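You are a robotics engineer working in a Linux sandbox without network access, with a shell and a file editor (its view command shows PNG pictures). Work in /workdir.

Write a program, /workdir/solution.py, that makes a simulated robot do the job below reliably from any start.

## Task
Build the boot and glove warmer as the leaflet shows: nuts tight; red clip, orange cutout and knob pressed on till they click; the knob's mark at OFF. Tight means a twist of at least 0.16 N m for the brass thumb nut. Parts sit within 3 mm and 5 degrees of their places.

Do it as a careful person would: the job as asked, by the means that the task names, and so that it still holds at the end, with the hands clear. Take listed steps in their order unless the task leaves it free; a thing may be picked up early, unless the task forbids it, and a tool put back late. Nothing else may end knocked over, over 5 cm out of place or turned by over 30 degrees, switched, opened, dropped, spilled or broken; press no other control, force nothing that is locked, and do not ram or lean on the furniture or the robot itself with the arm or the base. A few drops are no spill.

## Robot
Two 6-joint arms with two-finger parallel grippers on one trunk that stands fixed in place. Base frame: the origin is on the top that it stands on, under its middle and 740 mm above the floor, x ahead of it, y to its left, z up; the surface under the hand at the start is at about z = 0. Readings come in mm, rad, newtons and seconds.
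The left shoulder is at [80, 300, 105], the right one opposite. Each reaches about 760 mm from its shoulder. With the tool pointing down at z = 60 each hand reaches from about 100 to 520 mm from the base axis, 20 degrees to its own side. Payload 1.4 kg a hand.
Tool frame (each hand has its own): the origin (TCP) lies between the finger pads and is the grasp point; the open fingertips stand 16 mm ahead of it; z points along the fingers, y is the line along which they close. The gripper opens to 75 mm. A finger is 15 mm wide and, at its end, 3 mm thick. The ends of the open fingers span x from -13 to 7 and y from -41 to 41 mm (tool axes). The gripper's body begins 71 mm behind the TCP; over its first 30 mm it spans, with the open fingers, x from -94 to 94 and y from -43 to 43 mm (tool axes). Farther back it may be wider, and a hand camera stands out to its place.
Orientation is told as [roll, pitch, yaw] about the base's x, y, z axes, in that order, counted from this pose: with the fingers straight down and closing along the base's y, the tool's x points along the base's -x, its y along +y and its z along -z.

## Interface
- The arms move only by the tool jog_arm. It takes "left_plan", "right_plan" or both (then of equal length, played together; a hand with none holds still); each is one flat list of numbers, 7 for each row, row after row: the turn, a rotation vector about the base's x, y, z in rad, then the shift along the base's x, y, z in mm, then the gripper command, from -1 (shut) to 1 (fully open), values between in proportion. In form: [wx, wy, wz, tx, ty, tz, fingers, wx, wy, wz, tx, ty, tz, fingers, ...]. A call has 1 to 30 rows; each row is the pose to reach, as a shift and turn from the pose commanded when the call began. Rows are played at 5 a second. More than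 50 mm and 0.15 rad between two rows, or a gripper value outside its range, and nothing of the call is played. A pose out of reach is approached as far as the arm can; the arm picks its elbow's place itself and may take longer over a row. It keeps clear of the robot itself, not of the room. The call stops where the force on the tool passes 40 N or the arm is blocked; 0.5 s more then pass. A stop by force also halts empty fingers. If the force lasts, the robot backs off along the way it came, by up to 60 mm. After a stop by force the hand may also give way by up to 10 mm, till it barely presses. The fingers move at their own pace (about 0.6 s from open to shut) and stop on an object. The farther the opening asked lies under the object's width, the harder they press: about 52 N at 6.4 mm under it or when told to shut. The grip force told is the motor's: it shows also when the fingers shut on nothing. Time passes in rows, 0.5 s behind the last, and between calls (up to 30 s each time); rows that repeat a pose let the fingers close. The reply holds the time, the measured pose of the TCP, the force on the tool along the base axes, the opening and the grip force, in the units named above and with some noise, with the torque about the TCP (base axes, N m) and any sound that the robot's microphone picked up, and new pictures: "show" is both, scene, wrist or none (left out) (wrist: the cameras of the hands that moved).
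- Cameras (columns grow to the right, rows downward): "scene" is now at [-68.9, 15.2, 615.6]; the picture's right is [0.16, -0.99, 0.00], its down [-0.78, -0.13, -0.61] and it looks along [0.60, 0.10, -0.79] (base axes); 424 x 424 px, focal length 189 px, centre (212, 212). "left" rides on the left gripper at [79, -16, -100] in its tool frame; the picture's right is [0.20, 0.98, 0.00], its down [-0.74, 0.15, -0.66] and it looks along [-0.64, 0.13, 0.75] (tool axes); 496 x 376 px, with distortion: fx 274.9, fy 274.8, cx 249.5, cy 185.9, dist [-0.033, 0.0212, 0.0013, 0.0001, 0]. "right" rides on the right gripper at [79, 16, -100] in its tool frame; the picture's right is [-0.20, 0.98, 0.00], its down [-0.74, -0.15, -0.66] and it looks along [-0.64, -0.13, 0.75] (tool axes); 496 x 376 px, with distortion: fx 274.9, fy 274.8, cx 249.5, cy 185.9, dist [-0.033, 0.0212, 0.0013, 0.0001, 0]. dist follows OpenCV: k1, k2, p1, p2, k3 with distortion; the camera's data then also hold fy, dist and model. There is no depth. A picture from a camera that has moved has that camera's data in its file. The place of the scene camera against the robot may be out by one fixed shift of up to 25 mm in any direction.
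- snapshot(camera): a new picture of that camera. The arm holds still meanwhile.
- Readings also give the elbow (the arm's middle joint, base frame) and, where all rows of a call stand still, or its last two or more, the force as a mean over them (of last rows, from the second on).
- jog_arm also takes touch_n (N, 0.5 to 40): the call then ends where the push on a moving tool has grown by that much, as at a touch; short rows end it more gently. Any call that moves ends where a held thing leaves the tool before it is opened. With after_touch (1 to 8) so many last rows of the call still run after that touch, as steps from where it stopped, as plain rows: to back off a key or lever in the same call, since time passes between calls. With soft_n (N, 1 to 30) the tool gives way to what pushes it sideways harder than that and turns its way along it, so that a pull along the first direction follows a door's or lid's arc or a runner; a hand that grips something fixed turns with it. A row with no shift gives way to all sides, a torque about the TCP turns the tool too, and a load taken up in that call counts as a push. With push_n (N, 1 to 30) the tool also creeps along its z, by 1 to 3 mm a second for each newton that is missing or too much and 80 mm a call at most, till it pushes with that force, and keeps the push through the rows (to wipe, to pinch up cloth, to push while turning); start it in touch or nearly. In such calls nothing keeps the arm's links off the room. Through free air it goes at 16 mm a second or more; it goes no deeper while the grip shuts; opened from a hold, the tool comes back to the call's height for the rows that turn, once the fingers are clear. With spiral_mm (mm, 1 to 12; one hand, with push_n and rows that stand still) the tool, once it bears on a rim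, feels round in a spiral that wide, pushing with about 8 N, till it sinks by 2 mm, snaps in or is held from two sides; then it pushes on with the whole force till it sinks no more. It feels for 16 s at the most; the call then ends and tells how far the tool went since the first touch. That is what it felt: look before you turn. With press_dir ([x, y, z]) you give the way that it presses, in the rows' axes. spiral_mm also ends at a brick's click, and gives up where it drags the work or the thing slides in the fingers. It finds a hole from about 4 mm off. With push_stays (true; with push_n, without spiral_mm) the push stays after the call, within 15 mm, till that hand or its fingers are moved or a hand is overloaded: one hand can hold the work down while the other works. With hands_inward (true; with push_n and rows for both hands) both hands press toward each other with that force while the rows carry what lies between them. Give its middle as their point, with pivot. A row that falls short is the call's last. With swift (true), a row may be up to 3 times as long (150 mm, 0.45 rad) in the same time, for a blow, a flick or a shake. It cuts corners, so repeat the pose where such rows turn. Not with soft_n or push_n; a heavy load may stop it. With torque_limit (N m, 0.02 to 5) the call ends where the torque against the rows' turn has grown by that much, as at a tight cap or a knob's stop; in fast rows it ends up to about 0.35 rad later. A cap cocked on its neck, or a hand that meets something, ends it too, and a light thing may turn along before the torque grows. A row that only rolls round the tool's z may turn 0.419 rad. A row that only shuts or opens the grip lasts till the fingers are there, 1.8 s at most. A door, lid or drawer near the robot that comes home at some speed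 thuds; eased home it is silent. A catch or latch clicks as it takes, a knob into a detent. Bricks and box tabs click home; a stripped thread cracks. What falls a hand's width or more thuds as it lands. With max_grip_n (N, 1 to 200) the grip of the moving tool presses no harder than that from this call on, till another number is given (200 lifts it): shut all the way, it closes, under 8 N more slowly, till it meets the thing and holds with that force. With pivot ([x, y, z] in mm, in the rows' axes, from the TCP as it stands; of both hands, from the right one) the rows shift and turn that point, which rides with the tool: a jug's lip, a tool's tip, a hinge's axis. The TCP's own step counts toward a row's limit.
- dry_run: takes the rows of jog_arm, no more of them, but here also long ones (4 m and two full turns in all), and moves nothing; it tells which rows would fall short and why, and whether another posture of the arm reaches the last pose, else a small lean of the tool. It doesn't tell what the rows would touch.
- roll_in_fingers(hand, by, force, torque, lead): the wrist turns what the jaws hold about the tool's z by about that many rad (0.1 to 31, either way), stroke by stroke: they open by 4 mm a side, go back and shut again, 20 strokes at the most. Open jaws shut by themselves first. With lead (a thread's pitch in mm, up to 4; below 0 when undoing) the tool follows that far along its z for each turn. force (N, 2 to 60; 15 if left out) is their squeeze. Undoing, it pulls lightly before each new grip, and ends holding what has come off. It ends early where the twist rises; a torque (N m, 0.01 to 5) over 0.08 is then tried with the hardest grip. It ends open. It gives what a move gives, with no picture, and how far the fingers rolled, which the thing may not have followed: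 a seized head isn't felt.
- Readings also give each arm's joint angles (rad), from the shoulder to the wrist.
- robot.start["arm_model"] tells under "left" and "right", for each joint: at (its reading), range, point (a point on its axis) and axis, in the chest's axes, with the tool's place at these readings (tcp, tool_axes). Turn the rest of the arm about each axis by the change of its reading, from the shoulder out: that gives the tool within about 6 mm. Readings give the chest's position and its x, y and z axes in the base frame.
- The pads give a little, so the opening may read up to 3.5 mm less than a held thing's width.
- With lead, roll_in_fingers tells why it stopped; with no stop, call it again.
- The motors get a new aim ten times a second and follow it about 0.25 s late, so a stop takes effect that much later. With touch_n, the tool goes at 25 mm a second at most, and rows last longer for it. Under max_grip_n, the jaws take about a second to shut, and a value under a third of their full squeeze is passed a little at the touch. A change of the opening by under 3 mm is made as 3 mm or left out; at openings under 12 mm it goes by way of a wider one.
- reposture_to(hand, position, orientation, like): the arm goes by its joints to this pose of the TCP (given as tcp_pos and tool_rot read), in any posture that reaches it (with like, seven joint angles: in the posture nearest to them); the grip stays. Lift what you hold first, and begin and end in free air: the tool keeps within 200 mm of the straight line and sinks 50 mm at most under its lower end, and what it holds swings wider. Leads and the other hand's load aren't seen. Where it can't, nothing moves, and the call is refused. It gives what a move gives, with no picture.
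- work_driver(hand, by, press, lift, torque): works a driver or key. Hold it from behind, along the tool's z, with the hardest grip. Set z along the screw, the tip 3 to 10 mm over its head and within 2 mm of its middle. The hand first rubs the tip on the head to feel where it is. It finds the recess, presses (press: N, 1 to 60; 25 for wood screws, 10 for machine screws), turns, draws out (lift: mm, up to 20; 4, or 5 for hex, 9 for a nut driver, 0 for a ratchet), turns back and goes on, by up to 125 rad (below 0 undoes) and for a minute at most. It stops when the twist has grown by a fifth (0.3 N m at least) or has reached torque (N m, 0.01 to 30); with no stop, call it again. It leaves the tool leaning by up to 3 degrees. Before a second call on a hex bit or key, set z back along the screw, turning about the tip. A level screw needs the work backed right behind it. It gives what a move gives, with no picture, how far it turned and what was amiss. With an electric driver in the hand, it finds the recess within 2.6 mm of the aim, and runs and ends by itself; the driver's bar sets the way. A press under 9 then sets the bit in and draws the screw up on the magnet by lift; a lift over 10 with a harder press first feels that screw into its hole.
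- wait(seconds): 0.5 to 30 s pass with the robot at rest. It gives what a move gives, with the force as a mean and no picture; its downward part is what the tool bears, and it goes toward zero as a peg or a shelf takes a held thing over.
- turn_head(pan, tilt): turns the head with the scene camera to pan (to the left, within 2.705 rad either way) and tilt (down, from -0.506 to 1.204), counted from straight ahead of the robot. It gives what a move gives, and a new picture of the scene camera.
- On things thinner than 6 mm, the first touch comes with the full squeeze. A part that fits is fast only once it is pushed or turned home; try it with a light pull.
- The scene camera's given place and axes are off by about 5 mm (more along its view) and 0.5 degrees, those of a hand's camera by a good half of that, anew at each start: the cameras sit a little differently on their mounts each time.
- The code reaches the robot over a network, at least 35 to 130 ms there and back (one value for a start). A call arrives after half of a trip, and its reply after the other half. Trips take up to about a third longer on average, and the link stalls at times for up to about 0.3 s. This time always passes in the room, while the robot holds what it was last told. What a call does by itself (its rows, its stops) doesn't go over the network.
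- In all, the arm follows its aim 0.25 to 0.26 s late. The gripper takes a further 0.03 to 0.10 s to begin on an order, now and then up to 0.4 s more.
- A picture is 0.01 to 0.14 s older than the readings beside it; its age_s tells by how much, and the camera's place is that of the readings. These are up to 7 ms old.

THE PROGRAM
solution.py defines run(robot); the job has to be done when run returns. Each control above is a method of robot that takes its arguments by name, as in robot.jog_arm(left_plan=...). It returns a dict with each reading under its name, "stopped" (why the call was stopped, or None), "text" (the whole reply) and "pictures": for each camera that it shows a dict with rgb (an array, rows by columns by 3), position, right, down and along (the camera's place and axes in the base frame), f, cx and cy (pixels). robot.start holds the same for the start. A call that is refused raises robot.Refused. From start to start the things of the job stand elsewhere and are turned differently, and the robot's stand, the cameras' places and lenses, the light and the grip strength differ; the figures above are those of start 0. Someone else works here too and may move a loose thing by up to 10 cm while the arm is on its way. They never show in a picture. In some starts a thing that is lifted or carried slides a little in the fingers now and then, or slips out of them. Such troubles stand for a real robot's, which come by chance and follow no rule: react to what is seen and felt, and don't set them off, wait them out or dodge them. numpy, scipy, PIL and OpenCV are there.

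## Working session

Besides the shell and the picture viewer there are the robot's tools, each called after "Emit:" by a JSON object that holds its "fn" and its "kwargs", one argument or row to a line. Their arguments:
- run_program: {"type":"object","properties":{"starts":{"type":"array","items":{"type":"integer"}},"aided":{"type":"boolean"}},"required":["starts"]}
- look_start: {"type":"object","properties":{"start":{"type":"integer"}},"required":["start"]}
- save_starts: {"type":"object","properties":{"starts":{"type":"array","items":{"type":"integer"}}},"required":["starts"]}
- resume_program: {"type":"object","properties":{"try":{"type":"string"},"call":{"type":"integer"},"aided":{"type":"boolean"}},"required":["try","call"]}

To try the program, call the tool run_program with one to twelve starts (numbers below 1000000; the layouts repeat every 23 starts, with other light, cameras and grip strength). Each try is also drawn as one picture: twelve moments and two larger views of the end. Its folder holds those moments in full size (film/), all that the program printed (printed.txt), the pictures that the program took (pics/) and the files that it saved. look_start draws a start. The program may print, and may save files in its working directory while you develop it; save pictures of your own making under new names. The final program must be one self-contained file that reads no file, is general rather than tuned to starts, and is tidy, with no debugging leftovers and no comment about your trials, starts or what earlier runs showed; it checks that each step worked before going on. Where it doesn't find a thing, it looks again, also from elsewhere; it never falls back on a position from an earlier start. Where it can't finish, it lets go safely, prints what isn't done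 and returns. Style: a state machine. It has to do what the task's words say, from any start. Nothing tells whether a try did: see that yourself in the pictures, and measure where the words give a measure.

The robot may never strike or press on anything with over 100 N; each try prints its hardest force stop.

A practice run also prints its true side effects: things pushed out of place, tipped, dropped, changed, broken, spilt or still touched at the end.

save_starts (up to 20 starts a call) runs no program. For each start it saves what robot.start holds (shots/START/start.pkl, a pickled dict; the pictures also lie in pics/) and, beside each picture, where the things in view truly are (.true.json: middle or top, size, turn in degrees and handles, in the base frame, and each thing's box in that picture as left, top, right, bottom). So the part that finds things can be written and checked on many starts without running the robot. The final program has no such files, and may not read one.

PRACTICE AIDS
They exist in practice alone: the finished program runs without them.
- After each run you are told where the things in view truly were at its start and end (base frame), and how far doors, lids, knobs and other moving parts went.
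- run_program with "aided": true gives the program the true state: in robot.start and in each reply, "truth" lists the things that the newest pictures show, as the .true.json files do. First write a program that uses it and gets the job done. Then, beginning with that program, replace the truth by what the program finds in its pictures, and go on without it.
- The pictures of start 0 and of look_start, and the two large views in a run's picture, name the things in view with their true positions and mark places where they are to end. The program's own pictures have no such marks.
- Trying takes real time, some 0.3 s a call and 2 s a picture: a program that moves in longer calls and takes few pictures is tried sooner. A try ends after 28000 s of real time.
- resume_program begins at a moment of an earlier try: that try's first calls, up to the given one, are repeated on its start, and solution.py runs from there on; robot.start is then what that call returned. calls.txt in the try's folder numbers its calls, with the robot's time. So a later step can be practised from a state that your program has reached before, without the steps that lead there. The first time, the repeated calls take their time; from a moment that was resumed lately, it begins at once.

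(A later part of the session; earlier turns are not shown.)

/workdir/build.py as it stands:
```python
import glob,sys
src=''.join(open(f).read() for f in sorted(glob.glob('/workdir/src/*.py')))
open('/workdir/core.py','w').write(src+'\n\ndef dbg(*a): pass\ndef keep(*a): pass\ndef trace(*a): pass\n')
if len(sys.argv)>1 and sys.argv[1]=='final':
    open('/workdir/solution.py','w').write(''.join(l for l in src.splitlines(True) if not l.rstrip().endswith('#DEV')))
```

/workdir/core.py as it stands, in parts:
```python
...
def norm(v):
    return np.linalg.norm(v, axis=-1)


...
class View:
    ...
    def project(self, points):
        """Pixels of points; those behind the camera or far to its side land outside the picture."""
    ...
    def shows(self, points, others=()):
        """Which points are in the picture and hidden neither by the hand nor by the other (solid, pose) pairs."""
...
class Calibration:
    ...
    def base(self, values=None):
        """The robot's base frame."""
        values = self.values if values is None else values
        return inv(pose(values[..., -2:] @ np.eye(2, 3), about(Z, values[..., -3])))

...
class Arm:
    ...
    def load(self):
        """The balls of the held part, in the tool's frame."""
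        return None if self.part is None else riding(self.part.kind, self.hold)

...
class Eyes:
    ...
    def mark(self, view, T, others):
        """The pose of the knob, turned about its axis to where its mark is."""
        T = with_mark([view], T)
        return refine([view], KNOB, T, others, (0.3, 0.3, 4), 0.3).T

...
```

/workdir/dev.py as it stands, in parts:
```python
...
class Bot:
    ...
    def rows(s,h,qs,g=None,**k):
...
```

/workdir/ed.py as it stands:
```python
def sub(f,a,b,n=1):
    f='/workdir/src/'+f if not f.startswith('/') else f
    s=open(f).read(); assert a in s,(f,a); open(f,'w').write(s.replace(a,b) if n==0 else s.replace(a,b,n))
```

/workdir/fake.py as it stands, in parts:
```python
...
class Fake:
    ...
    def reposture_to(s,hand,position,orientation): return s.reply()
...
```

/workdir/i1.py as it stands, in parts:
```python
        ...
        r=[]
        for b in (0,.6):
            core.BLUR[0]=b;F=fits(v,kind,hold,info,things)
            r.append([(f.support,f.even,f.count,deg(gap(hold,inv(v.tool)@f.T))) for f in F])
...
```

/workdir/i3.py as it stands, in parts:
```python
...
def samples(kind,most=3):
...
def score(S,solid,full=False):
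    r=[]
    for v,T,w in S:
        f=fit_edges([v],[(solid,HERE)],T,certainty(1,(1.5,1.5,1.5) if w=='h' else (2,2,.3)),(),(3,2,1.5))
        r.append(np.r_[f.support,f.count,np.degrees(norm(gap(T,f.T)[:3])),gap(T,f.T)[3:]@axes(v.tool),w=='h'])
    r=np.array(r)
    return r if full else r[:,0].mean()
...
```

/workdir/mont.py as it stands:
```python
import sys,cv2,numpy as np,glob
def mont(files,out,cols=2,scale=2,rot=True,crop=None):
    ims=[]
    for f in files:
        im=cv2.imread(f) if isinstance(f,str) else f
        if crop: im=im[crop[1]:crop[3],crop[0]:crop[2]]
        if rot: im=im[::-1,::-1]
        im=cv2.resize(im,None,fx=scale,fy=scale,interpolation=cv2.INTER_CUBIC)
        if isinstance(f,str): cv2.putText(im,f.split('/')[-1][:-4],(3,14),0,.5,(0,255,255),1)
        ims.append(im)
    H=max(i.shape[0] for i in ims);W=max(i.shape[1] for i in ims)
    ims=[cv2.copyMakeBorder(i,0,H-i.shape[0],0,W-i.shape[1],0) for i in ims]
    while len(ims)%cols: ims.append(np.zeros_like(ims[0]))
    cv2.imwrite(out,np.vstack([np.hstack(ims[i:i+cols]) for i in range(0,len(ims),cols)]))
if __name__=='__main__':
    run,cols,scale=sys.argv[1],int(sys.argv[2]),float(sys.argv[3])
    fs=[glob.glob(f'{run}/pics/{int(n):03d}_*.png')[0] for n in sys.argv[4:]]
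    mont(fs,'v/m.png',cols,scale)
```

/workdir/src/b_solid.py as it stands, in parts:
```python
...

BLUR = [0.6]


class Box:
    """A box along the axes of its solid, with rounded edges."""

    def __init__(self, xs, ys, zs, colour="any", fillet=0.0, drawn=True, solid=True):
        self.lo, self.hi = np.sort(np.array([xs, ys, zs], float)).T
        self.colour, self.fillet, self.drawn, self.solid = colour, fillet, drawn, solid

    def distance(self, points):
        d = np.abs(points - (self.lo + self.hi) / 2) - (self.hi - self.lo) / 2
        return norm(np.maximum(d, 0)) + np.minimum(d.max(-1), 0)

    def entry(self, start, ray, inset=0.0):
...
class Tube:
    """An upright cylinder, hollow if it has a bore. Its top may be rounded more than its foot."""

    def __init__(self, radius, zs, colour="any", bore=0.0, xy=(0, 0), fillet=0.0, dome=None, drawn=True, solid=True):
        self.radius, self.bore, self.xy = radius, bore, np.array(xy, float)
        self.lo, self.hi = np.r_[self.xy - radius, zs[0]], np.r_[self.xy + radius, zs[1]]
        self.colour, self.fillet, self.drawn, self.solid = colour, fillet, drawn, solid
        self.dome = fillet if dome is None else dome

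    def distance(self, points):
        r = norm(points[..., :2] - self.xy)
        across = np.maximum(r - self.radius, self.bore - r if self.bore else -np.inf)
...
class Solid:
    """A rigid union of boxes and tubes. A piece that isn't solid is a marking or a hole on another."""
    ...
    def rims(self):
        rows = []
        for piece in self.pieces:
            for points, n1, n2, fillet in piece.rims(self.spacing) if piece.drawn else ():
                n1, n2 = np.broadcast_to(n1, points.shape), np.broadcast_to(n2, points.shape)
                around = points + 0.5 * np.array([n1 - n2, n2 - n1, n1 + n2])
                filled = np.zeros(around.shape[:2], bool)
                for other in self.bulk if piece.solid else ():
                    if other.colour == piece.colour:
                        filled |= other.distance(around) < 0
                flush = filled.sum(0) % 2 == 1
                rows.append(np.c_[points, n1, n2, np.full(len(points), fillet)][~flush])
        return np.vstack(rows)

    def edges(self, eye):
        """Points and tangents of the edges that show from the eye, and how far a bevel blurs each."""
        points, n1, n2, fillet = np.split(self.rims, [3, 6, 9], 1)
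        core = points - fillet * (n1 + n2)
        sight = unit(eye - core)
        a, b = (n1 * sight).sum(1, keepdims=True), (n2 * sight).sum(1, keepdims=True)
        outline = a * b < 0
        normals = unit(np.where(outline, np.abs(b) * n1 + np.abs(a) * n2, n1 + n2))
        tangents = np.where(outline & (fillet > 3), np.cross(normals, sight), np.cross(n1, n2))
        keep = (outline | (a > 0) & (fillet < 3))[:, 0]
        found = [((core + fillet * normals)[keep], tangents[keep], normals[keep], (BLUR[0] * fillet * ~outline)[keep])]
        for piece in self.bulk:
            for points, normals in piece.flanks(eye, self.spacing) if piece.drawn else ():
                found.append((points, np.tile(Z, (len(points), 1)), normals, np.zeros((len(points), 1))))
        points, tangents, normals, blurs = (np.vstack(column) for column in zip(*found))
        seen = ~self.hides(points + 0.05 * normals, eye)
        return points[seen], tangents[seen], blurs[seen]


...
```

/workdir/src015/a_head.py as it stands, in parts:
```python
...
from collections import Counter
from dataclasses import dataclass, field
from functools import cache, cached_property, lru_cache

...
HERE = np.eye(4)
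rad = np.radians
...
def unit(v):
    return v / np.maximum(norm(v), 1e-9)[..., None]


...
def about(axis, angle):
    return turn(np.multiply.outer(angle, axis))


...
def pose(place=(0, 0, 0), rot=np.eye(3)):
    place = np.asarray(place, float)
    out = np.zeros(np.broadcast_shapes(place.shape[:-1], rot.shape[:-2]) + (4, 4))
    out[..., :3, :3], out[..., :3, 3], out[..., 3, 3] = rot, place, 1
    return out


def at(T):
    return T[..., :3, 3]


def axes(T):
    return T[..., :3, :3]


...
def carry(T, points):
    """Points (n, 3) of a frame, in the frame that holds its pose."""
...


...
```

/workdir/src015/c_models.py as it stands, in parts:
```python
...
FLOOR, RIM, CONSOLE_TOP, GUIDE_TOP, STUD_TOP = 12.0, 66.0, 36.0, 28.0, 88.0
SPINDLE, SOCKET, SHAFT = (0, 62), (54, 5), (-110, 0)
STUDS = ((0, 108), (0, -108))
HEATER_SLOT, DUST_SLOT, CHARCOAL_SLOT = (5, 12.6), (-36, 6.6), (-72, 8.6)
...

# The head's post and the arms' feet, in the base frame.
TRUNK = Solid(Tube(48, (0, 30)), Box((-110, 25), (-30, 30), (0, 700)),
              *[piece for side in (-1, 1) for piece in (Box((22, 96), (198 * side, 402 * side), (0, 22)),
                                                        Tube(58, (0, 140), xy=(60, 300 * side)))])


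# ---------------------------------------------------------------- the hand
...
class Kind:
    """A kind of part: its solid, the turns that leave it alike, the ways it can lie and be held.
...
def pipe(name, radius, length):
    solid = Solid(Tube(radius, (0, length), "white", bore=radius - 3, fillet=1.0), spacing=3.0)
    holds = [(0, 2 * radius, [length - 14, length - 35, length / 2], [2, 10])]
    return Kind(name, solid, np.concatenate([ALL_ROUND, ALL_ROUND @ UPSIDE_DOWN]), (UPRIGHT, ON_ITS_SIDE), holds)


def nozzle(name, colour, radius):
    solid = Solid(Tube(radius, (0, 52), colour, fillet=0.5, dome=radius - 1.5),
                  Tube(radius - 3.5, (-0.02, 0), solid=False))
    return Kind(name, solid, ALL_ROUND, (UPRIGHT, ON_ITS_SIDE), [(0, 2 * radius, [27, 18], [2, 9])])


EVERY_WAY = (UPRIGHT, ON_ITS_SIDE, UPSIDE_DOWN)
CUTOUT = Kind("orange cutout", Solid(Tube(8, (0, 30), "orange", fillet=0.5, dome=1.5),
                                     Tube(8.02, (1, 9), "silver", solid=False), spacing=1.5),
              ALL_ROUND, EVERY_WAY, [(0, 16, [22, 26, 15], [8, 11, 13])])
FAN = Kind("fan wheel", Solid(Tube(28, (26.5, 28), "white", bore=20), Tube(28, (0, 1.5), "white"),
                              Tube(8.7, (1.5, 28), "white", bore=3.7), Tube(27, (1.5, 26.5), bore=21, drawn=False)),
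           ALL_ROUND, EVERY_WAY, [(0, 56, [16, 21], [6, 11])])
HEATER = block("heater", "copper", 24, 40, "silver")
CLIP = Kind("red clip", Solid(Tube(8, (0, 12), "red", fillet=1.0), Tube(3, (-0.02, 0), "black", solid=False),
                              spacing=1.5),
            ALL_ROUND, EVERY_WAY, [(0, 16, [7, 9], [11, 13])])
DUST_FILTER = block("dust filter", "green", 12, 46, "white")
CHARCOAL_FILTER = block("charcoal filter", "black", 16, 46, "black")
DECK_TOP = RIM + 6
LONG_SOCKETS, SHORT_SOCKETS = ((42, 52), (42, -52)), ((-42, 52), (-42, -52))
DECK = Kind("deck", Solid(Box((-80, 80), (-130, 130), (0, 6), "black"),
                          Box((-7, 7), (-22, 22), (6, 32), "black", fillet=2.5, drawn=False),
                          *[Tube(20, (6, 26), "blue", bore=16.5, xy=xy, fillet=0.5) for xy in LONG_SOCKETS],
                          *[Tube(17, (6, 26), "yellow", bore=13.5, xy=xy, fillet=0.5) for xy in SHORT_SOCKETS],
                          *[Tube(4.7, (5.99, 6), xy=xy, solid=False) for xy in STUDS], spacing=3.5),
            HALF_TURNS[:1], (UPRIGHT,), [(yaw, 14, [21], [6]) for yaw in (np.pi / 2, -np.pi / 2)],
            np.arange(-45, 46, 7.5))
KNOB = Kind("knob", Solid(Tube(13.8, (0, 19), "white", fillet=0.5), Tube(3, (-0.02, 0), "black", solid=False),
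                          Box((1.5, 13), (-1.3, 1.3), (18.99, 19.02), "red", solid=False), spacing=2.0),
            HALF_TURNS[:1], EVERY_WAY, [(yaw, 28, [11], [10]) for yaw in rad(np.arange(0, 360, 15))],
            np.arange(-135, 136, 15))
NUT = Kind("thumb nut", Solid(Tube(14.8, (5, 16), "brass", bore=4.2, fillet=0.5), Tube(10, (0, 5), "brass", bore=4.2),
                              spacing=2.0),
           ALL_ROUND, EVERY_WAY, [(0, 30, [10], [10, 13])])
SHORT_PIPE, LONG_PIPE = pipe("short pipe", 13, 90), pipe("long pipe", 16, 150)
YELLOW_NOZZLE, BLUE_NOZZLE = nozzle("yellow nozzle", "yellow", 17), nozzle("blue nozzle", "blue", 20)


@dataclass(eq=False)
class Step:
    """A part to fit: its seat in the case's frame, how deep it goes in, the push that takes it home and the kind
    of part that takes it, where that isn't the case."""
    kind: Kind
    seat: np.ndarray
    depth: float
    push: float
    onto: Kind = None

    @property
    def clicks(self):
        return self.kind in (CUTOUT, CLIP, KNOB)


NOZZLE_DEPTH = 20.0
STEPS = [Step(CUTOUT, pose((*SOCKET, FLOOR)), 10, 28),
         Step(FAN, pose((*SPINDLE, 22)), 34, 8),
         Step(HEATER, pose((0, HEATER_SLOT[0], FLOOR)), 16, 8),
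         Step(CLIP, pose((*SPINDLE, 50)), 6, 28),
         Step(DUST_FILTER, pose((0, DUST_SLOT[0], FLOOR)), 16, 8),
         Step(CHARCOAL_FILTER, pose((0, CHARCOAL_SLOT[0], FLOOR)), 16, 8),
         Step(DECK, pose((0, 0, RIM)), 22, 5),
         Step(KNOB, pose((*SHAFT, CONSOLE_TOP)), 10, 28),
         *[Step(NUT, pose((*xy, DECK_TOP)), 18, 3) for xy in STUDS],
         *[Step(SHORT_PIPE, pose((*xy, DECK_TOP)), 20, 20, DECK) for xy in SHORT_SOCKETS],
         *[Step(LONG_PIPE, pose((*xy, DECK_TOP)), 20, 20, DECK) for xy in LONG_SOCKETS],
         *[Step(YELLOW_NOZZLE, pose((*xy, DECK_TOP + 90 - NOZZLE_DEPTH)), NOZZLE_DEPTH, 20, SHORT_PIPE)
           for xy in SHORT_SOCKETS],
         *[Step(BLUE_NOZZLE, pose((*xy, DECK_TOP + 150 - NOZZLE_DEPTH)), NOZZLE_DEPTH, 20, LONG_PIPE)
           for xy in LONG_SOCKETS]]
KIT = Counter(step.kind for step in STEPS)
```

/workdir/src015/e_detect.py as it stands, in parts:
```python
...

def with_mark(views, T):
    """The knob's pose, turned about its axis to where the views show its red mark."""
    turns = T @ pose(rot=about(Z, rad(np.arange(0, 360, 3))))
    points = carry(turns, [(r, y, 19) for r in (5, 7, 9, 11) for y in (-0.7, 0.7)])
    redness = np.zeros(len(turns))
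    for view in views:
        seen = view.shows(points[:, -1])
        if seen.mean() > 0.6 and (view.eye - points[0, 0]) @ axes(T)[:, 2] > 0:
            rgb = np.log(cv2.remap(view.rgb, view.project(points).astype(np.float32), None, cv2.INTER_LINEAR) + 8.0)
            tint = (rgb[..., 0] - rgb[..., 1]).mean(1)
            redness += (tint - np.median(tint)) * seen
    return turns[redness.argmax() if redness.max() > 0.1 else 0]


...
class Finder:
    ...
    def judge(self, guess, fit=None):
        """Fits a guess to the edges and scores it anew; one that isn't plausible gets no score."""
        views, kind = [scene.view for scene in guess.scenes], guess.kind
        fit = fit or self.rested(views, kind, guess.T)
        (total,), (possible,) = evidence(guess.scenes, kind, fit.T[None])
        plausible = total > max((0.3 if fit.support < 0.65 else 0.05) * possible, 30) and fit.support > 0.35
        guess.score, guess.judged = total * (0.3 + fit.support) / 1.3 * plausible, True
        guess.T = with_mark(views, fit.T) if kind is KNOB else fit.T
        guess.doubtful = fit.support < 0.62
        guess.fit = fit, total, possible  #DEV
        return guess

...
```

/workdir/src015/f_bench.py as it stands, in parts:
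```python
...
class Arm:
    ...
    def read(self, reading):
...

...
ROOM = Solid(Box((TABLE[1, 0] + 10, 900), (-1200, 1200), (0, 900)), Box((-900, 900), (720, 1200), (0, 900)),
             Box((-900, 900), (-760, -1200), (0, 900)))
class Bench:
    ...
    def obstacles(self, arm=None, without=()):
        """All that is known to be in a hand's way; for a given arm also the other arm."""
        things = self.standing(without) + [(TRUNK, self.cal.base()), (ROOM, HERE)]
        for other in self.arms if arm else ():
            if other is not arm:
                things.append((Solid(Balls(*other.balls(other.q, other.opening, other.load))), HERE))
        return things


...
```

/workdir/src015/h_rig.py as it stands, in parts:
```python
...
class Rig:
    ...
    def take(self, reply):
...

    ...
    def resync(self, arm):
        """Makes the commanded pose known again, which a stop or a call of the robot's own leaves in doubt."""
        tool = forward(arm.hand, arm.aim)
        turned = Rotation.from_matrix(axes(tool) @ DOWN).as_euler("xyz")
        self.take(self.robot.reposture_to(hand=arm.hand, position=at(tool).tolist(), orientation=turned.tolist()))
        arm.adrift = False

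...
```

```bash
cd /workdir && python3 - <<'E'
from ed import sub
sub('b_solid.py','''    """A box along the axes of its solid, with rounded edges."""
''','''    """A box along the axes of its solid, with rounded edges."""
    flat_sided = True
''')
sub('b_solid.py','''Its top may be rounded more than its foot."""
''','''Its top may be rounded more than its foot."""
    flat_sided = False
''')
sub('b_solid.py','''                rows.append(np.c_[points, n1, n2, np.full(len(points), fillet)][~flush])''','''                rows.append(np.c_[points, n1, n2, np.tile((fillet, piece.flat_sided), (len(points), 1))][~flush])''')
sub('b_solid.py','''        """Points and tangents of the edges that show from the eye, and how far a bevel blurs each."""
        points, n1, n2, fillet = np.split(self.rims, [3, 6, 9], 1)''','''        """Points and tangents of the edges that show from the eye, and how far its rounding blurs each.

        A rounded edge that isn't on the outline shows where it meets a flat face.
        """
        points, n1, n2, fillet, flat = np.split(self.rims, [3, 6, 9, 10], 1)''')
sub('b_solid.py','np.abs(a) * n2, n1 + n2))','np.abs(a) * n2, flat * n1 + n2))')
sub('b_solid.py','''        found = [((core + fillet * normals)[keep], tangents[keep], normals[keep], (BLUR[0] * fillet * ~outline)[keep])]''','''        blurs = BLUR[0] * fillet * flat * ~outline
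        found = [((core + fillet * normals)[keep], tangents[keep], normals[keep], blurs[keep])]''')
sub('c_models.py','Tube(8, (0, 30), "orange", fillet=0.5, dome=1.5)','Tube(8, (0, 30), "orange", fillet=1.5, dome=1.8)')
sub('c_models.py','''Solid(Tube(8, (0, 12), "red", fillet=1.0), Tube(3, (-0.02, 0), "black", solid=False),
                              spacing=1.5),''','''Solid(Tube(7.85, (0, 12), "red", fillet=1.1, dome=1.5),
                              Tube(3, (-0.02, 0), "black", solid=False), spacing=1.5),''')
sub('c_models.py','''KNOB = Kind("knob", Solid(Tube(13.8, (0, 19), "white", fillet=0.5), Tube(3, (-0.02, 0), "black", solid=False),
                          Box((1.5, 13), (-1.3, 1.3), (18.99, 19.02), "red", solid=False), spacing=2.0),''','''KNOB_TOP = 19.5
KNOB = Kind("knob", Solid(Tube(13.7, (0, KNOB_TOP), "white", fillet=1.2, dome=1.6),
                          Tube(3, (-0.02, 0), "black", solid=False),
                          Box((1.5, 12), (-1.3, 1.3), (KNOB_TOP, KNOB_TOP + 0.02), "red", drawn=False, solid=False),
                          spacing=2.0),''')
sub('c_models.py','''Solid(Tube(14.8, (5, 16), "brass", bore=4.2, fillet=0.5), Tube(10, (0, 5), "brass", bore=4.2),
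                              spacing=2.0),''','''Solid(Tube(14.55, (5, 16.2), "brass", bore=4.2, fillet=0.4, dome=0.9),
                              Tube(10, (0, 5), "brass", bore=4.2), spacing=2.0),''')
sub('c_models.py','Tube(radius, (0, length), "white", bore=radius - 3, fillet=1.0)','Tube(radius + 0.1, (0, length), "white", bore=radius - 3, fillet=0.8)')
sub('i1.py'.join(['/workdir/','']),'for b in (0,.6):','for b in (.6,):')
E
python3 build.py; (python3 i1.py /tmp/i1a.pkl 015_start0 015_start1 015_start2 015_start14 & python3 i1.py /tmp/i1b.pkl 015_start3 015_start4 015_start5 015_start17; wait)
cat > i2.py <<'E'
import pickle,numpy as np,collections
np.set_printoptions(precision=1,suppress=True,linewidth=200)
R=pickle.load(open('/tmp/i1a.pkl','rb'))+pickle.load(open('/tmp/i1b.pkl','rb'))
K=collections.defaultdict(list)
for run,n,first,k,r in R:
    f,s,t=r[0]
    K[k].append([f[0],f[1],np.linalg.norm(f[3][:3]),np.linalg.norm(f[3][3:]),*f[3][[1,3,5]]])
    if s[1]>f[1]+.1 or t[1]>f[1]+.13: print(run[9:],n,k[:8],'F' if first else ' ',f'{f[0]:.2f}/{f[1]:.2f} n{f[2]} {f[3][[1,3,5]]} shift {s[1]:.2f} {s[3][[1,3,5]]} rot {t[1]:.2f} {t[3][[1,3,5]]}')
for k,v in K.items(): print(k,len(v),np.median(v,0).round(2).tolist())
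E
python3 i2.py
```

```text
0 325 red clip   0.70/0.70 n31 [ 2.3  0.1 -0.4] shift 0.65 [-0.   0.4 -0.8] rot 0.86 [ 6.2  1.1 -1. ]
0 328 red clip   0.63/0.62 n31 [ 1.3  0.1 -0.2] shift 0.62 [-0.1  0.6 -0.9] rot 0.81 [ 6.4  1.1 -1. ]
0 344 red clip   0.60/0.59 n30 [ 1.2 -0.  -0.2] shift 0.60 [-0.1  0.3 -0.6] rot 0.85 [ 8.   1.3 -1. ]
0 347 red clip   0.61/0.60 n31 [-0.2 -0.  -0.1] shift 0.59 [0.5 6.7 3.3] rot 0.84 [ 8.2  1.5 -1.2]
0 362 red clip   0.61/0.60 n31 [ 0.   0.  -0.2] shift 0.62 [-0.   0.4 -0.8] rot 0.83 [ 8.8  1.6 -1.4]
0 549 red clip   0.55/0.53 n27 [-1.1 -1.9 -0.6] shift 0.61 [ 0.9 -1.5 -1.3] rot 0.75 [ 4.2 -0.5 -2.1]
0 564 red clip   0.61/0.61 n28 [-0.9 -1.9 -0.6] shift 0.71 [ 1.  -1.7 -1.1] rot 0.83 [ 4.7 -0.6 -1.9]
0 567 red clip   0.61/0.60 n28 [-0.8 -1.8 -0.6] shift 0.68 [ 1.  -1.4 -1.3] rot 0.83 [ 5.  -0.2 -2.2]
0 581 red clip   0.61/0.61 n28 [-0.7 -1.8 -0.5] shift 0.66 [ 1.  -1.7 -0.8] rot 0.84 [ 4.9 -0.6 -1.7]
0 584 red clip   0.56/0.54 n29 [-0.8 -1.7 -0.5] shift 0.63 [ 0.8 -1.7 -0.7] rot 0.82 [ 4.7 -0.6 -1.7]
0 599 red clip   0.84/0.84 n29 [ 1.9 -1.4 -1. ] shift 0.78 [ 1.1 -1.4 -1.2] rot 0.99 [ 5.  -0.3 -2. ]
0 638 red clip F 0.20/0.24 n32 [-0.7 -1.2 -0.3] shift 0.87 [ 0.8 -1.5 -2.8] rot 0.96 [ 3.5 -0.7 -3.5]
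0 640 red clip   0.17/0.20 n33 [-0.5 -0.9 -0.2] shift 0.89 [ 0.7 -1.4 -2.9] rot 0.95 [ 2.5 -0.9 -3.3]
0 651 red clip F 0.76/0.76 n31 [ 0.3 -1.4 -0.9] shift 0.83 [ 0.9 -0.8 -1.9] rot 0.93 [ 3.5 -0.  -2.5]
0 653 red clip   0.59/0.59 n30 [-1.  -1.6 -0.6] shift 0.65 [ 0.8 -1.1 -1.4] rot 0.75 [ 3.7 -0.3 -2.2]
0 656 red clip   0.66/0.66 n31 [-0.8 -1.6 -0.6] shift 0.69 [ 0.9 -1.2 -1.5] rot 0.82 [ 3.8 -0.2 -2.2]
0 669 red clip   0.64/0.64 n29 [-1.  -1.7 -0.6] shift 0.66 [ 0.7 -1.2 -1.3] rot 0.80 [ 4.4 -0.1 -2.5]
0 672 red clip   0.66/0.66 n29 [-1.2 -1.7 -0.6] shift 0.65 [ 0.8 -1.1 -1.6] rot 0.80 [ 4.5  0.  -2.6]
0 686 red clip   0.64/0.64 n29 [-1.  -1.8 -0.6] shift 0.76 [ 1.1 -1.1 -1.8] rot 0.98 [ 5.4  0.1 -2.8]
1 965 blue noz   0.58/0.61 n54 [-0.6 -0.8 -0.2] shift 0.75 [-0.9  0.2 -3.2] rot 0.82 [-4.1 -0.6 -2.9]
1 968 blue noz   0.46/0.49 n54 [-0.3 -0.6 -0.2] shift 0.66 [-0.4  0.1 -3. ] rot 0.68 [-3.9 -0.7 -2.7]
1 990 blue noz   0.56/0.58 n56 [-1.2 -1.4  0.3] shift 0.72 [-0.7 -0.2 -2.9] rot 0.74 [-0.6 -0.3 -2.6]
2 298 knob   0.68/0.67 n45 [-4.9 -1.3 -0. ] shift 0.83 [ 0.6 -1.1  0.4] rot 0.73 [-6.3 -1.6 -0.1]
2 301 knob   0.68/0.68 n47 [-5.1 -1.5 -0.1] shift 0.84 [ 0.3 -1.3  0.4] rot 0.83 [ 1.2 -1.   0.3]
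2 363 thumb nu   0.59/0.52 n58 [ 1.3 -0.8 -0.6] shift 0.72 [ 2.7 -3.2  1.6] rot 0.76 [ 5.  -0.3 -1.4]
2 1519 short pi F 0.61/0.58 n64 [-1.4 -2.1  0.1] shift 0.68 [ 0.4 -1.7 -0.4] rot 0.68 [ 0.9 -1.7 -0.2]
3 148 orange c   0.32/0.31 n86 [-1.1 -0.2  0.5] shift 0.61 [-0.1 -6.9 -5.7] rot 0.87 [-13.4  -7.7   1.8]
3 267 dust fil F 0.44/0.46 n88 [ 2.8  1.1 -2.1] shift 0.97 [ 0.2 -1.2 -2. ] rot 0.97 [ 0.3 -1.2 -2.1]
3 269 dust fil   0.46/0.47 n89 [ 2.8  1.2 -2.2] shift 0.98 [ 0.4 -1.2 -2. ] rot 0.98 [ 0.6 -1.2 -2.1]
3 297 dust fil F 0.58/0.54 n69 [-0.6  0.4  0.5] shift 0.65 [ 0.  -3.  -1.1] rot 0.87 [-10.5  -6.    0.5]
3 299 dust fil   0.63/0.57 n67 [-1.8 -1.2  0.4] shift 0.66 [-0.  -3.2 -0.5] rot 0.84 [-10.2  -5.9   0.6]
3 340 charcoal   0.73/0.72 n74 [-0.4 -0.6  0.7] shift 0.76 [-0.3 -0.9  1.2] rot 0.86 [ 3.3 -0.6  2.7]
3 1271 long pip   0.61/0.52 n104 [ 1.3  4.2 -0.1] shift 0.66 [2.  5.3 0.4] rot 0.68 [ 2.8  6.5 -0. ]
3 1274 long pip   0.60/0.51 n103 [ 1.2  4.  -0.2] shift 0.62 [1.9 5.2 0.5] rot 0.65 [2.6 6.3 0.1]
4 93 orange c F 0.43/0.52 n95 [0.5 1.5 0.3] shift 0.82 [0.3 2.4 1.5] rot 0.82 [0.3 2.3 1.5]
4 95 orange c   0.45/0.51 n94 [0.3 1.3 0.5] shift 0.83 [0.3 2.2 1.9] rot 0.83 [0.3 2.1 1.9]
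4 184 red clip F 0.42/0.40 n36 [-1.3 -0.8  0. ] shift 0.76 [ 0.7 -3.1  0.6] rot 0.87 [-12.8  -4.4   0.9]
4 186 red clip   0.53/0.54 n31 [ 0.3 -0.  -0.2] shift 0.77 [ 0.7 -3.1  0.8] rot 0.87 [-13.6  -4.6   1.2]
4 189 red clip   0.46/0.47 n31 [ 0.5  0.1 -0.2] shift 0.66 [ 0.5 -2.7  0.3] rot 0.78 [-13.3  -4.1   0.6]
4 191 red clip   0.42/0.41 n29 [-1.6 -0.8 -0.2] shift 0.68 [ 0.7 -3.1  0.7] rot 0.77 [ 3.6 -2.1 -0. ]
4 289 knob   0.65/0.65 n47 [-4.5 -0.9  0. ] shift 0.81 [ 0.8 -0.6  0.3] rot 0.71 [-6.  -0.9 -0.4]
4 561 thumb nu F 0.38/0.35 n76 [ 3.9 -0.2 -0.6] shift 0.61 [ 2.2 -4.2  2. ] rot 0.60 [ 4.2 -1.4 -1.1]
4 564 thumb nu   0.55/0.49 n73 [ 0.3 -1.4 -0.6] shift 0.62 [ 0.3 -6.1  4.6] rot 0.59 [ 1.8 -4.7  2.8]
4 733 short pi   0.71/0.61 n81 [ 0.  -0.2  0. ] shift 0.72 [-0.8 -0.4  0.3] rot 0.66 [-0.1  0.3 -2. ]
4 738 short pi   0.68/0.58 n73 [1.3 1.1 0.6] shift 0.68 [-1.1 -1.1  0.6] rot 0.66 [ 0.4 -1.3  2. ]
4 741 short pi   0.68/0.59 n82 [-0.8 -1.   0.4] shift 0.71 [-1.2 -1.   0.4] rot 0.65 [2.8 2.7 1. ]
17 295 knob   0.63/0.62 n48 [-5.2 -1.3 -0. ] shift 0.78 [ 0.5 -0.8  0.1] rot 0.78 [ 1.3 -0.6  0. ]
17 910 short pi F 0.21/0.19 n92 [0.9 0.8 1.2] shift 0.91 [0.3 5.8 2.3] rot 0.91 [0.3 5.8 2.3]
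17 913 short pi   0.25/0.24 n93 [0.6 0.4 0.9] shift 0.90 [0.4 5.9 2.4] rot 0.90 [0.4 6.  2.4]
17 1047 yellow n F 0.56/0.54 n46 [-1.1 -1.8 -0.2] shift 0.87 [ 0.1 -0.7 -2.4] rot 0.90 [ 1.9 -0.6 -1.9]
17 1049 yellow n   0.69/0.68 n47 [ 0.8 -1.  -1.4] shift 0.85 [-0.  -0.7 -2.3] rot 0.85 [ 0.2 -0.7 -2.2]
17 1052 yellow n   0.50/0.50 n47 [-0.9 -1.4 -0.5] shift 0.81 [ 0.1 -0.8 -2.4] rot 0.80 [ 0.3 -0.7 -2.3]
orange cutout 56 [0.82, 0.82, 0.6, 0.87, 0.21, 0.21, -0.13]
fan wheel 21 [0.59, 0.6, 0.36, 0.86, -0.3, -0.1, -0.68]
heater 21 [0.89, 0.89, 1.01, 0.91, 0.38, -0.16, 0.2]
red clip 90 [0.84, 0.83, 1.18, 1.27, 1.09, -0.76, -0.6]
dust filter 26 [0.87, 0.87, 1.06, 0.86, -0.06, -0.43, -0.42]
charcoal filter 22 [0.88, 0.91, 0.72, 0.79, -0.42, -0.61, -0.09]
deck 18 [0.65, 0.61, 0.29, 0.57, -0.06, -0.07, -0.23]
knob 19 [0.78, 0.78, 1.45, 0.54, 0.86, -0.31, 0.13]
thumb nut 46 [0.71, 0.69, 0.57, 0.78, 0.34, -0.33, -0.17]
short pipe 117 [0.74, 0.7, 0.8, 1.1, -0.03, -0.27, 0.09]
long pipe 42 [0.76, 0.71, 0.42, 0.86, 0.1, 0.01, -0.19]
yellow nozzle 37 [0.85, 0.84, 0.55, 0.58, 0.4, 0.05, -0.36]
blue nozzle 38 [0.76, 0.76, 1.43, 1.24, -1.41, -0.62, -0.7]
```

```bash
cd /workdir && cat > i5.py <<'E'
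from i3 import *
M={'YELLOW_NOZZLE':(lambda r,h,f,d:Solid(Tube(r,(0,h),'red',fillet=f,dome=d),Tube(r-3.5,(-.02,0),solid=False)),(17,52,.5,15.5)),
'BLUE_NOZZLE':(lambda r,h,f,d:Solid(Tube(r,(0,h),'red',fillet=f,dome=d),Tube(r-3.5,(-.02,0),solid=False)),(20,52,.5,18.5))}
for name in sys.argv[1:]:
    kind=getattr(core,name);S=samples(kind,3);mk,x0=M[name]
    r=score(S,kind.solid,1);print(name,len(S),'old',r[r[:,-1]==1].mean(0),r[r[:,-1]==0].mean(0))
    for h,d in itertools.product((50,51,52,53),(0,-1.5,-3,-5)):
        r=score(S,mk(x0[0],h,.5,x0[3]+d),1);print(' ',h,x0[3]+d,r[r[:,-1]==1].mean(0),r[r[:,-1]==0].mean(0),flush=True)
E
(python3 i5.py YELLOW_NOZZLE > /tmp/a.txt 2>&1 & python3 i5.py BLUE_NOZZLE > /tmp/b.txt 2>&1; wait); cat /tmp/a.txt /tmp/b.txt; python3 vw.py 015_start1 963 965 968 990 h=70 size=400 cols=4 raw=1
```

```text
YELLOW_NOZZLE 24 old [ 0.81 46.17  0.21 -0.26  0.01 -0.28  1.  ] [ 0.82 65.17  0.21  0.01  0.   -0.06  0.  ]
  50 15.5 [ 0.68 47.5   0.23 -0.04  0.   -0.82  1.  ] [ 0.74 65.17  0.27  0.02  0.01 -0.1   0.  ]
  50 14.0 [ 0.75 46.42  0.29 -0.03  0.1  -0.89  1.  ] [ 0.75 65.42  0.62  0.02  0.   -0.12  0.  ]
  50 12.5 [ 0.76 47.17  0.27 -0.06  0.05 -0.91  1.  ] [ 0.78 68.67  0.44  0.04  0.   -0.19  0.  ]
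  50 10.5 [ 0.76 46.83  0.24 -0.29  0.   -0.29  1.  ] [ 0.75 71.08  0.65 -0.02  0.    0.08  0.  ]
  51 15.5 [ 0.77 46.75  0.31  0.01  0.03 -1.04  1.  ] [ 0.78 65.    0.77  0.03  0.   -0.14  0.  ]
  51 14.0 [ 0.78 47.08  0.21 -0.12  0.05 -0.7   1.  ] [ 0.82 67.42  0.29  0.03  0.   -0.15  0.  ]
  51 12.5 [ 0.79 46.33  0.23 -0.28 -0.   -0.27  1.  ] [ 0.77 68.67  0.64 -0.03  0.    0.1   0.  ]
  51 10.5 [ 0.74 46.33  0.29 -0.51 -0.03  0.4   1.  ] [ 0.64 71.    0.66 -0.01  0.01  0.06  0.  ]
  52 15.5 [ 0.81 46.17  0.21 -0.26  0.01 -0.28  1.  ] [ 0.82 65.17  0.21  0.01  0.   -0.06  0.  ]
  52 14.0 [ 0.82 46.33  0.23 -0.46 -0.01  0.26  1.  ] [ 0.78 67.33  0.9  -0.05  0.    0.18  0.  ]
  52 12.5 [ 0.74 46.25  0.4  -0.58 -0.05  0.64  1.  ] [ 0.65 70.67  0.79 -0.01  0.01  0.06  0.  ]
  52 10.5 [ 0.7  45.83  0.31 -0.54  0.04  0.54  1.  ] [ 0.62 71.08  0.15  0.01  0.01 -0.06  0.  ]
  53 15.5 [ 0.82 46.25  0.28 -0.64  0.01  0.75  1.  ] [ 0.76 67.    1.14 -0.07  0.01  0.23  0.  ]
  53 14.0 [ 0.75 46.    0.32 -0.63  0.01  0.78  1.  ] [ 0.66 67.17  0.79 -0.    0.01  0.01  0.  ]
  53 12.5 [ 0.7  45.92  0.38 -0.64  0.04  0.86  1.  ] [ 0.63 70.42  0.16  0.01  0.01 -0.06  0.  ]
  53 10.5 [ 0.64 46.    0.31 -0.68  0.06  0.97  1.  ] [ 0.62 73.08  0.25  0.02  0.01 -0.07  0.  ]
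BLUE_NOZZLE 26 old [ 0.78 53.69  0.67 -0.02 -0.23 -1.1   1.  ] [ 0.76 69.54  0.28  0.09 -0.   -0.25  0.  ]
  50 18.5 [ 0.58 52.69  0.32 -0.41 -0.09  0.22  1.  ] [ 0.66 67.46  0.37  0.07  0.01  0.03  0.  ]
  50 17.0 [ 0.6  53.31  0.41 -0.29 -0.08 -0.18  1.  ] [ 0.66 69.92  0.34  0.08  0.02  0.02  0.  ]
  50 15.5 [ 0.64 55.69  0.69 -0.07 -0.29 -0.83  1.  ] [ 0.67 72.15  0.29  0.08  0.02 -0.01  0.  ]
  50 13.5 [ 0.68 54.08  0.68 -0.16 -0.24 -0.65  1.  ] [ 0.74 72.85  0.3   0.06  0.01 -0.14  0.  ]
  51 18.5 [ 0.64 53.92  0.57 -0.11 -0.21 -0.78  1.  ] [ 0.66 69.62  0.35  0.08  0.01  0.    0.  ]
  51 17.0 [ 0.71 55.15  0.74  0.01 -0.2  -1.19  1.  ] [ 0.7  69.92  0.29  0.08  0.   -0.21  0.  ]
  51 15.5 [ 0.77 55.77  0.71 -0.09 -0.21 -0.92  1.  ] [ 0.78 72.15  0.28  0.07  0.   -0.15  0.  ]
  51 13.5 [ 0.78 53.85  0.59 -0.34 -0.18 -0.21  1.  ] [ 0.78 74.77  0.43  0.05  0.02  0.17  0.  ]
  52 18.5 [ 0.78 53.69  0.67 -0.02 -0.23 -1.1   1.  ] [ 0.76 69.54  0.28  0.09 -0.   -0.25  0.  ]
  52 17.0 [ 0.83 53.54  0.53 -0.25 -0.19 -0.39  1.  ] [ 0.82 71.92  0.32  0.08  0.01 -0.04  0.  ]
  52 15.5 [ 0.83 53.08  0.37 -0.48 -0.14  0.33  1.  ] [ 0.8  72.15  0.43  0.05  0.02  0.28  0.  ]
  52 13.5 [ 0.79 53.38  0.39 -0.64 -0.08  0.98  1.  ] [ 0.67 74.92  0.49  0.06  0.02  0.11  0.  ]
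  53 18.5 [ 0.84 53.46  0.41 -0.43 -0.15  0.28  1.  ] [ 0.83 71.54  0.42  0.06  0.02  0.16  0.  ]
  53 17.0 [ 0.86 52.92  0.42 -0.64 -0.1   0.98  1.  ] [ 0.75 71.85  0.48  0.04  0.03  0.32  0.  ]
  53 15.5 [ 0.83 53.69  0.57 -0.83 -0.04  1.66  1.  ] [ 0.68 74.15  0.46  0.05  0.03  0.09  0.  ]
  53 13.5 [ 0.73 54.    0.63 -0.82  0.    1.68  1.  ] [ 0.64 76.92  0.33  0.07  0.02  0.01  0.  ]
```

View /workdir/v/m.png

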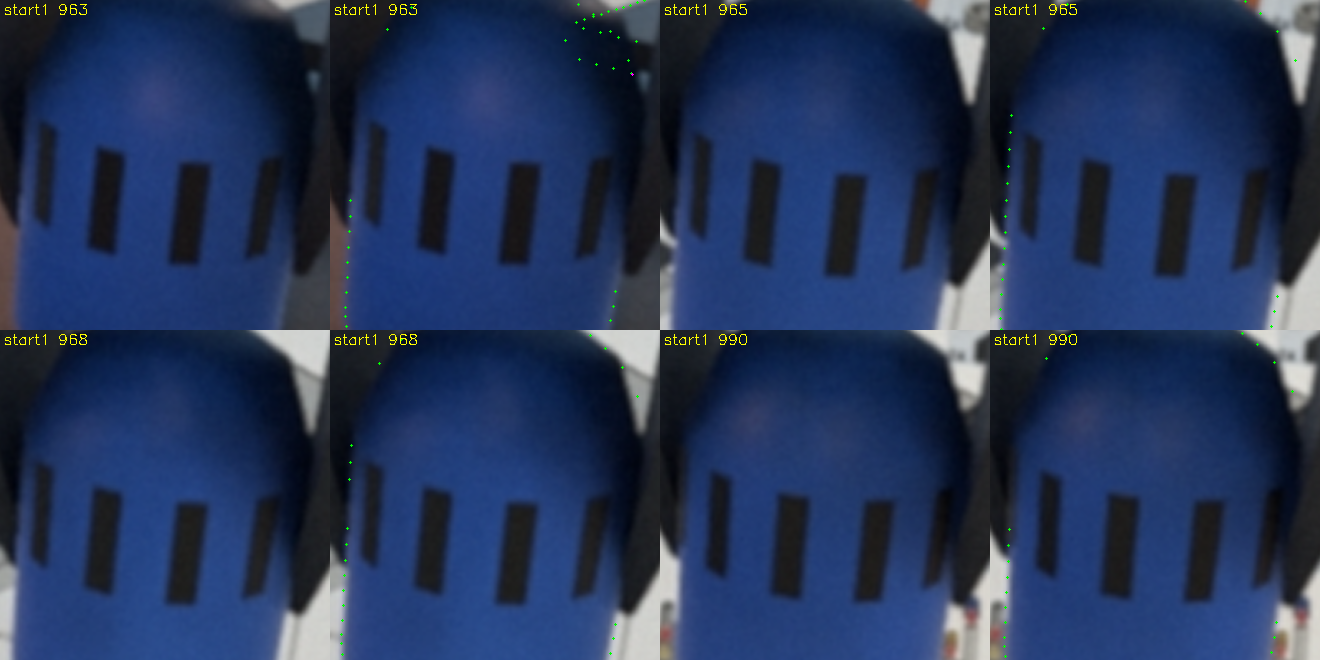

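```bash
cd /workdir && python3 - <<'E'
from ed import sub
sub('b_solid.py','BLUR = [0.6]\n\n\n','')
sub('b_solid.py','BLUR[0] * fillet','0.6 * fillet')
sub('/workdir/i1.py','core.BLUR[0]=b;','')
sub('c_models.py','''def nozzle(name, colour, radius):
    solid = Solid(Tube(radius, (0, 52), colour, fillet=0.5, dome=radius - 1.5),
                  Tube(radius - 3.5, (-0.02, 0), solid=False))
''','''def nozzle(name, colour, radius, dome):
    solid = Solid(Tube(radius, (0, 52), colour, fillet=0.5, dome=dome), Tube(radius - 3.5, (-0.02, 0), solid=False))
''')
sub('c_models.py','''nozzle("yellow nozzle", "yellow", 17), nozzle("blue nozzle", "blue", 20)''','''nozzle("yellow nozzle", "yellow", 17, 15.2), nozzle("blue nozzle", "blue", 20, 16.2)''')
s=open('src/c_models.py').read()
a=s.index('@dataclass(eq=False)\nclass Step:')
s=s[:a]+'''@dataclass(eq=False)
class Step:
    """A part to fit."""
    kind: Kind
    seat: np.ndarray     # its pose in the case's frame
    depth: float         # how far it goes in
    caught: float        # lower than this over its seat, it has surely found its way in
    push: float          # the hardest push that it may need
    onto: Kind = None    # the kind of part that takes it, where that isn't the case

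    @property
    def clicks(self):
        return self.kind in (CUTOUT, CLIP, KNOB)

    @property
    def snug(self):
        """Whether it rubs all the way in, so that drawing it out would lift the case."""
        return self.kind in (SHORT_PIPE, LONG_PIPE)

    @property
    def home(self):
        """How high over its seat a push may leave it."""
        return self.caught if self.kind is NUT else 2.5


STEPS = [Step(CUTOUT, pose((*SOCKET, FLOOR)), 10, 5.5, 36),
         Step(FAN, pose((*SPINDLE, 22)), 34, 14, 8),
         Step(HEATER, pose((0, HEATER_SLOT[0], FLOOR)), 16, 8, 8),
         Step(CLIP, pose((*SPINDLE, 50)), 6, 3, 36),
         Step(DUST_FILTER, pose((0, DUST_SLOT[0], FLOOR)), 16, 8, 8),
         Step(CHARCOAL_FILTER, pose((0, CHARCOAL_SLOT[0], FLOOR)), 16, 8, 8),
         Step(DECK, pose((0, 0, RIM)), 22, 9, 5),
         Step(KNOB, pose((*SHAFT, CONSOLE_TOP)), 10, 5, 36),
         *[Step(NUT, pose((*xy, DECK_TOP)), 18, 10.5, 3) for xy in STUDS],
         *[Step(SHORT_PIPE, pose((*xy, DECK_TOP)), 20, 16, 32, DECK) for xy in SHORT_SOCKETS],
         *[Step(LONG_PIPE, pose((*xy, DECK_TOP)), 20, 16, 32, DECK) for xy in LONG_SOCKETS],
         *[Step(YELLOW_NOZZLE, pose((*xy, DECK_TOP + 74)), 16, 9, 16, SHORT_PIPE) for xy in SHORT_SOCKETS],
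         *[Step(BLUE_NOZZLE, pose((*xy, DECK_TOP + 134)), 16, 9, 16, LONG_PIPE) for xy in LONG_SOCKETS]]
KIT = Counter(step.kind for step in STEPS)
'''
s=s.replace('''# The head's post and the arms' feet, in the base frame.
''','''# The head's post and the arms' feet, in the base frame, and the berth that the robot wants round the feet.
''').replace('''Tube(58, (0, 140), xy=(60, 300 * side)))])
''','''Tube(58, (0, 140), xy=(60, 300 * side)))])
BERTH = Solid(*[Tube(98, (0, 135), xy=(60, 300 * side)) for side in (-1, 1)])
''')
open('src/c_models.py','w').write(s)
sub('f_bench.py','[(TRUNK, self.cal.base()), (ROOM, HERE)]','[(TRUNK, self.cal.base()), (BERTH, self.cal.base()), (ROOM, HERE)]')

s=open('src/e_detect.py').read()
a=s.index('def with_mark');b=s.index('@dataclass(eq=False)\nclass Guess')
s=s[:a]+'''def tint_on_knob(view, T, radii, offsets):
    """How red a view shows a grid on the knob's top, which runs along and across the knob's x."""
    grid = np.array(list(itertools.product(radii, offsets, [KNOB_TOP])))
    pixels = view.project(carry(T, grid)).reshape(-1, len(offsets), 2).astype(np.float32)
    rgb = cv2.remap(view.rgb.astype(np.float32), pixels, None, cv2.INTER_CUBIC)
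    return (1 - (rgb[..., 1] + 8) / (rgb[..., 0] + 8)).reshape(T.shape[:-2] + (len(radii), len(offsets)))


def mark_angle(views, T):
    """By what angle about its axis the views show the knob's red mark turned from this pose, or None."""
    angles = rad(np.arange(-180, 180, 3))
    turned = T @ pose(rot=about(Z, angles))
    ends, tints = carry(turned, [(11, 0, KNOB_TOP)])[:, 0], {}
    for view in views:
        seen = view.shows(ends)
        if seen.mean() > 0.6 and unit(view.eye - ends[0]) @ axes(T)[:, 2] > 0.2:
            tint = tint_on_knob(view, turned, (5, 7, 9, 11), (-0.7, 0.7)).mean((1, 2))
            tints[view] = (tint - np.median(tint)) * seen
    if not tints or sum(tints.values()).max() < 0.09:
        return None
    best = sum(tints.values()).argmax()
    angle, view = angles[best], max(tints, key=lambda view: tints[view][best])
    radii, offsets = np.arange(2.5, 10.6, 0.5), np.arange(-4, 4.1, 0.25)
    for _ in range(2 if norm(view.eye - at(T)) < 220 else 0):
        tint = tint_on_knob(view, T @ pose(rot=about(Z, angle)), radii, offsets)
        pale, red = np.percentile(tint, [25, 95])
        weights = np.maximum(tint - 0.7 * pale - 0.3 * red, 1e-6)
        angle += np.clip(np.polyfit(radii, weights @ offsets / weights.sum(1), 1)[0], -0.2, 0.2)
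    return angle


def with_mark(views, kind, T):
    """A part's pose; the knob's is turned about its axis to where the views show its mark."""
    return T @ pose(rot=about(Z, kind is KNOB and mark_angle(views, T) or 0.0))


'''+s[b:]
s=s.replace('guess.T = with_mark(views, fit.T) if kind is KNOB else fit.T','guess.T = with_mark(views, kind, fit.T)')
open('src/e_detect.py','w').write(s)

sub('h_rig.py','''        self.take(self.robot.reposture_to(hand=arm.hand, position=at(tool).tolist(), orientation=turned.tolist()))
''','''        with suppress(self.robot.Refused):
            self.take(self.robot.reposture_to(hand=arm.hand, position=at(tool).tolist(), orientation=turned.tolist()))
''')
sub('a_head.py','from dataclasses import dataclass, field\n','from contextlib import suppress\nfrom dataclasses import dataclass\n')
E
grep -n "STOP\|Setback" runs/015_start14/log.txt | head -30
```

```text
45:  296 STOP ["right hand out of reach, approached as far as the arm can: row 4 (row 4: the arm would meet the robot's body; short by 4.0 mm and 0.0 rad)", "right joints allow a turn about the tool's z of: [2.269, -2.094]"] [ 1.1 -0.7  2.8  0.2  0.2  0.1] [ 1.1 -0.7  2.8  0.1  0.2  0.1]
46:Setback: the right arm was stopped: out of reach
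47:Setback: it found no way there; nothing moved
48:Setback: it found no way there; nothing moved
49:Setback: it found no way there; nothing moved
50:Setback: it found no way there; nothing moved
51:Setback: it found no way there; nothing moved
52:Setback: it found no way there; nothing moved
53:Setback: it found no way there; nothing moved
54:Setback: it found no way there; nothing moved
55:Setback: it found no way there; nothing moved
56:Setback: it found no way there; nothing moved
57:Setback: it found no way there; nothing moved
58:Setback: it found no way there; nothing moved
59:Setback: it found no way there; nothing moved
60:Setback: it found no way there; nothing moved
61:Setback: it found no way there; nothing moved
```

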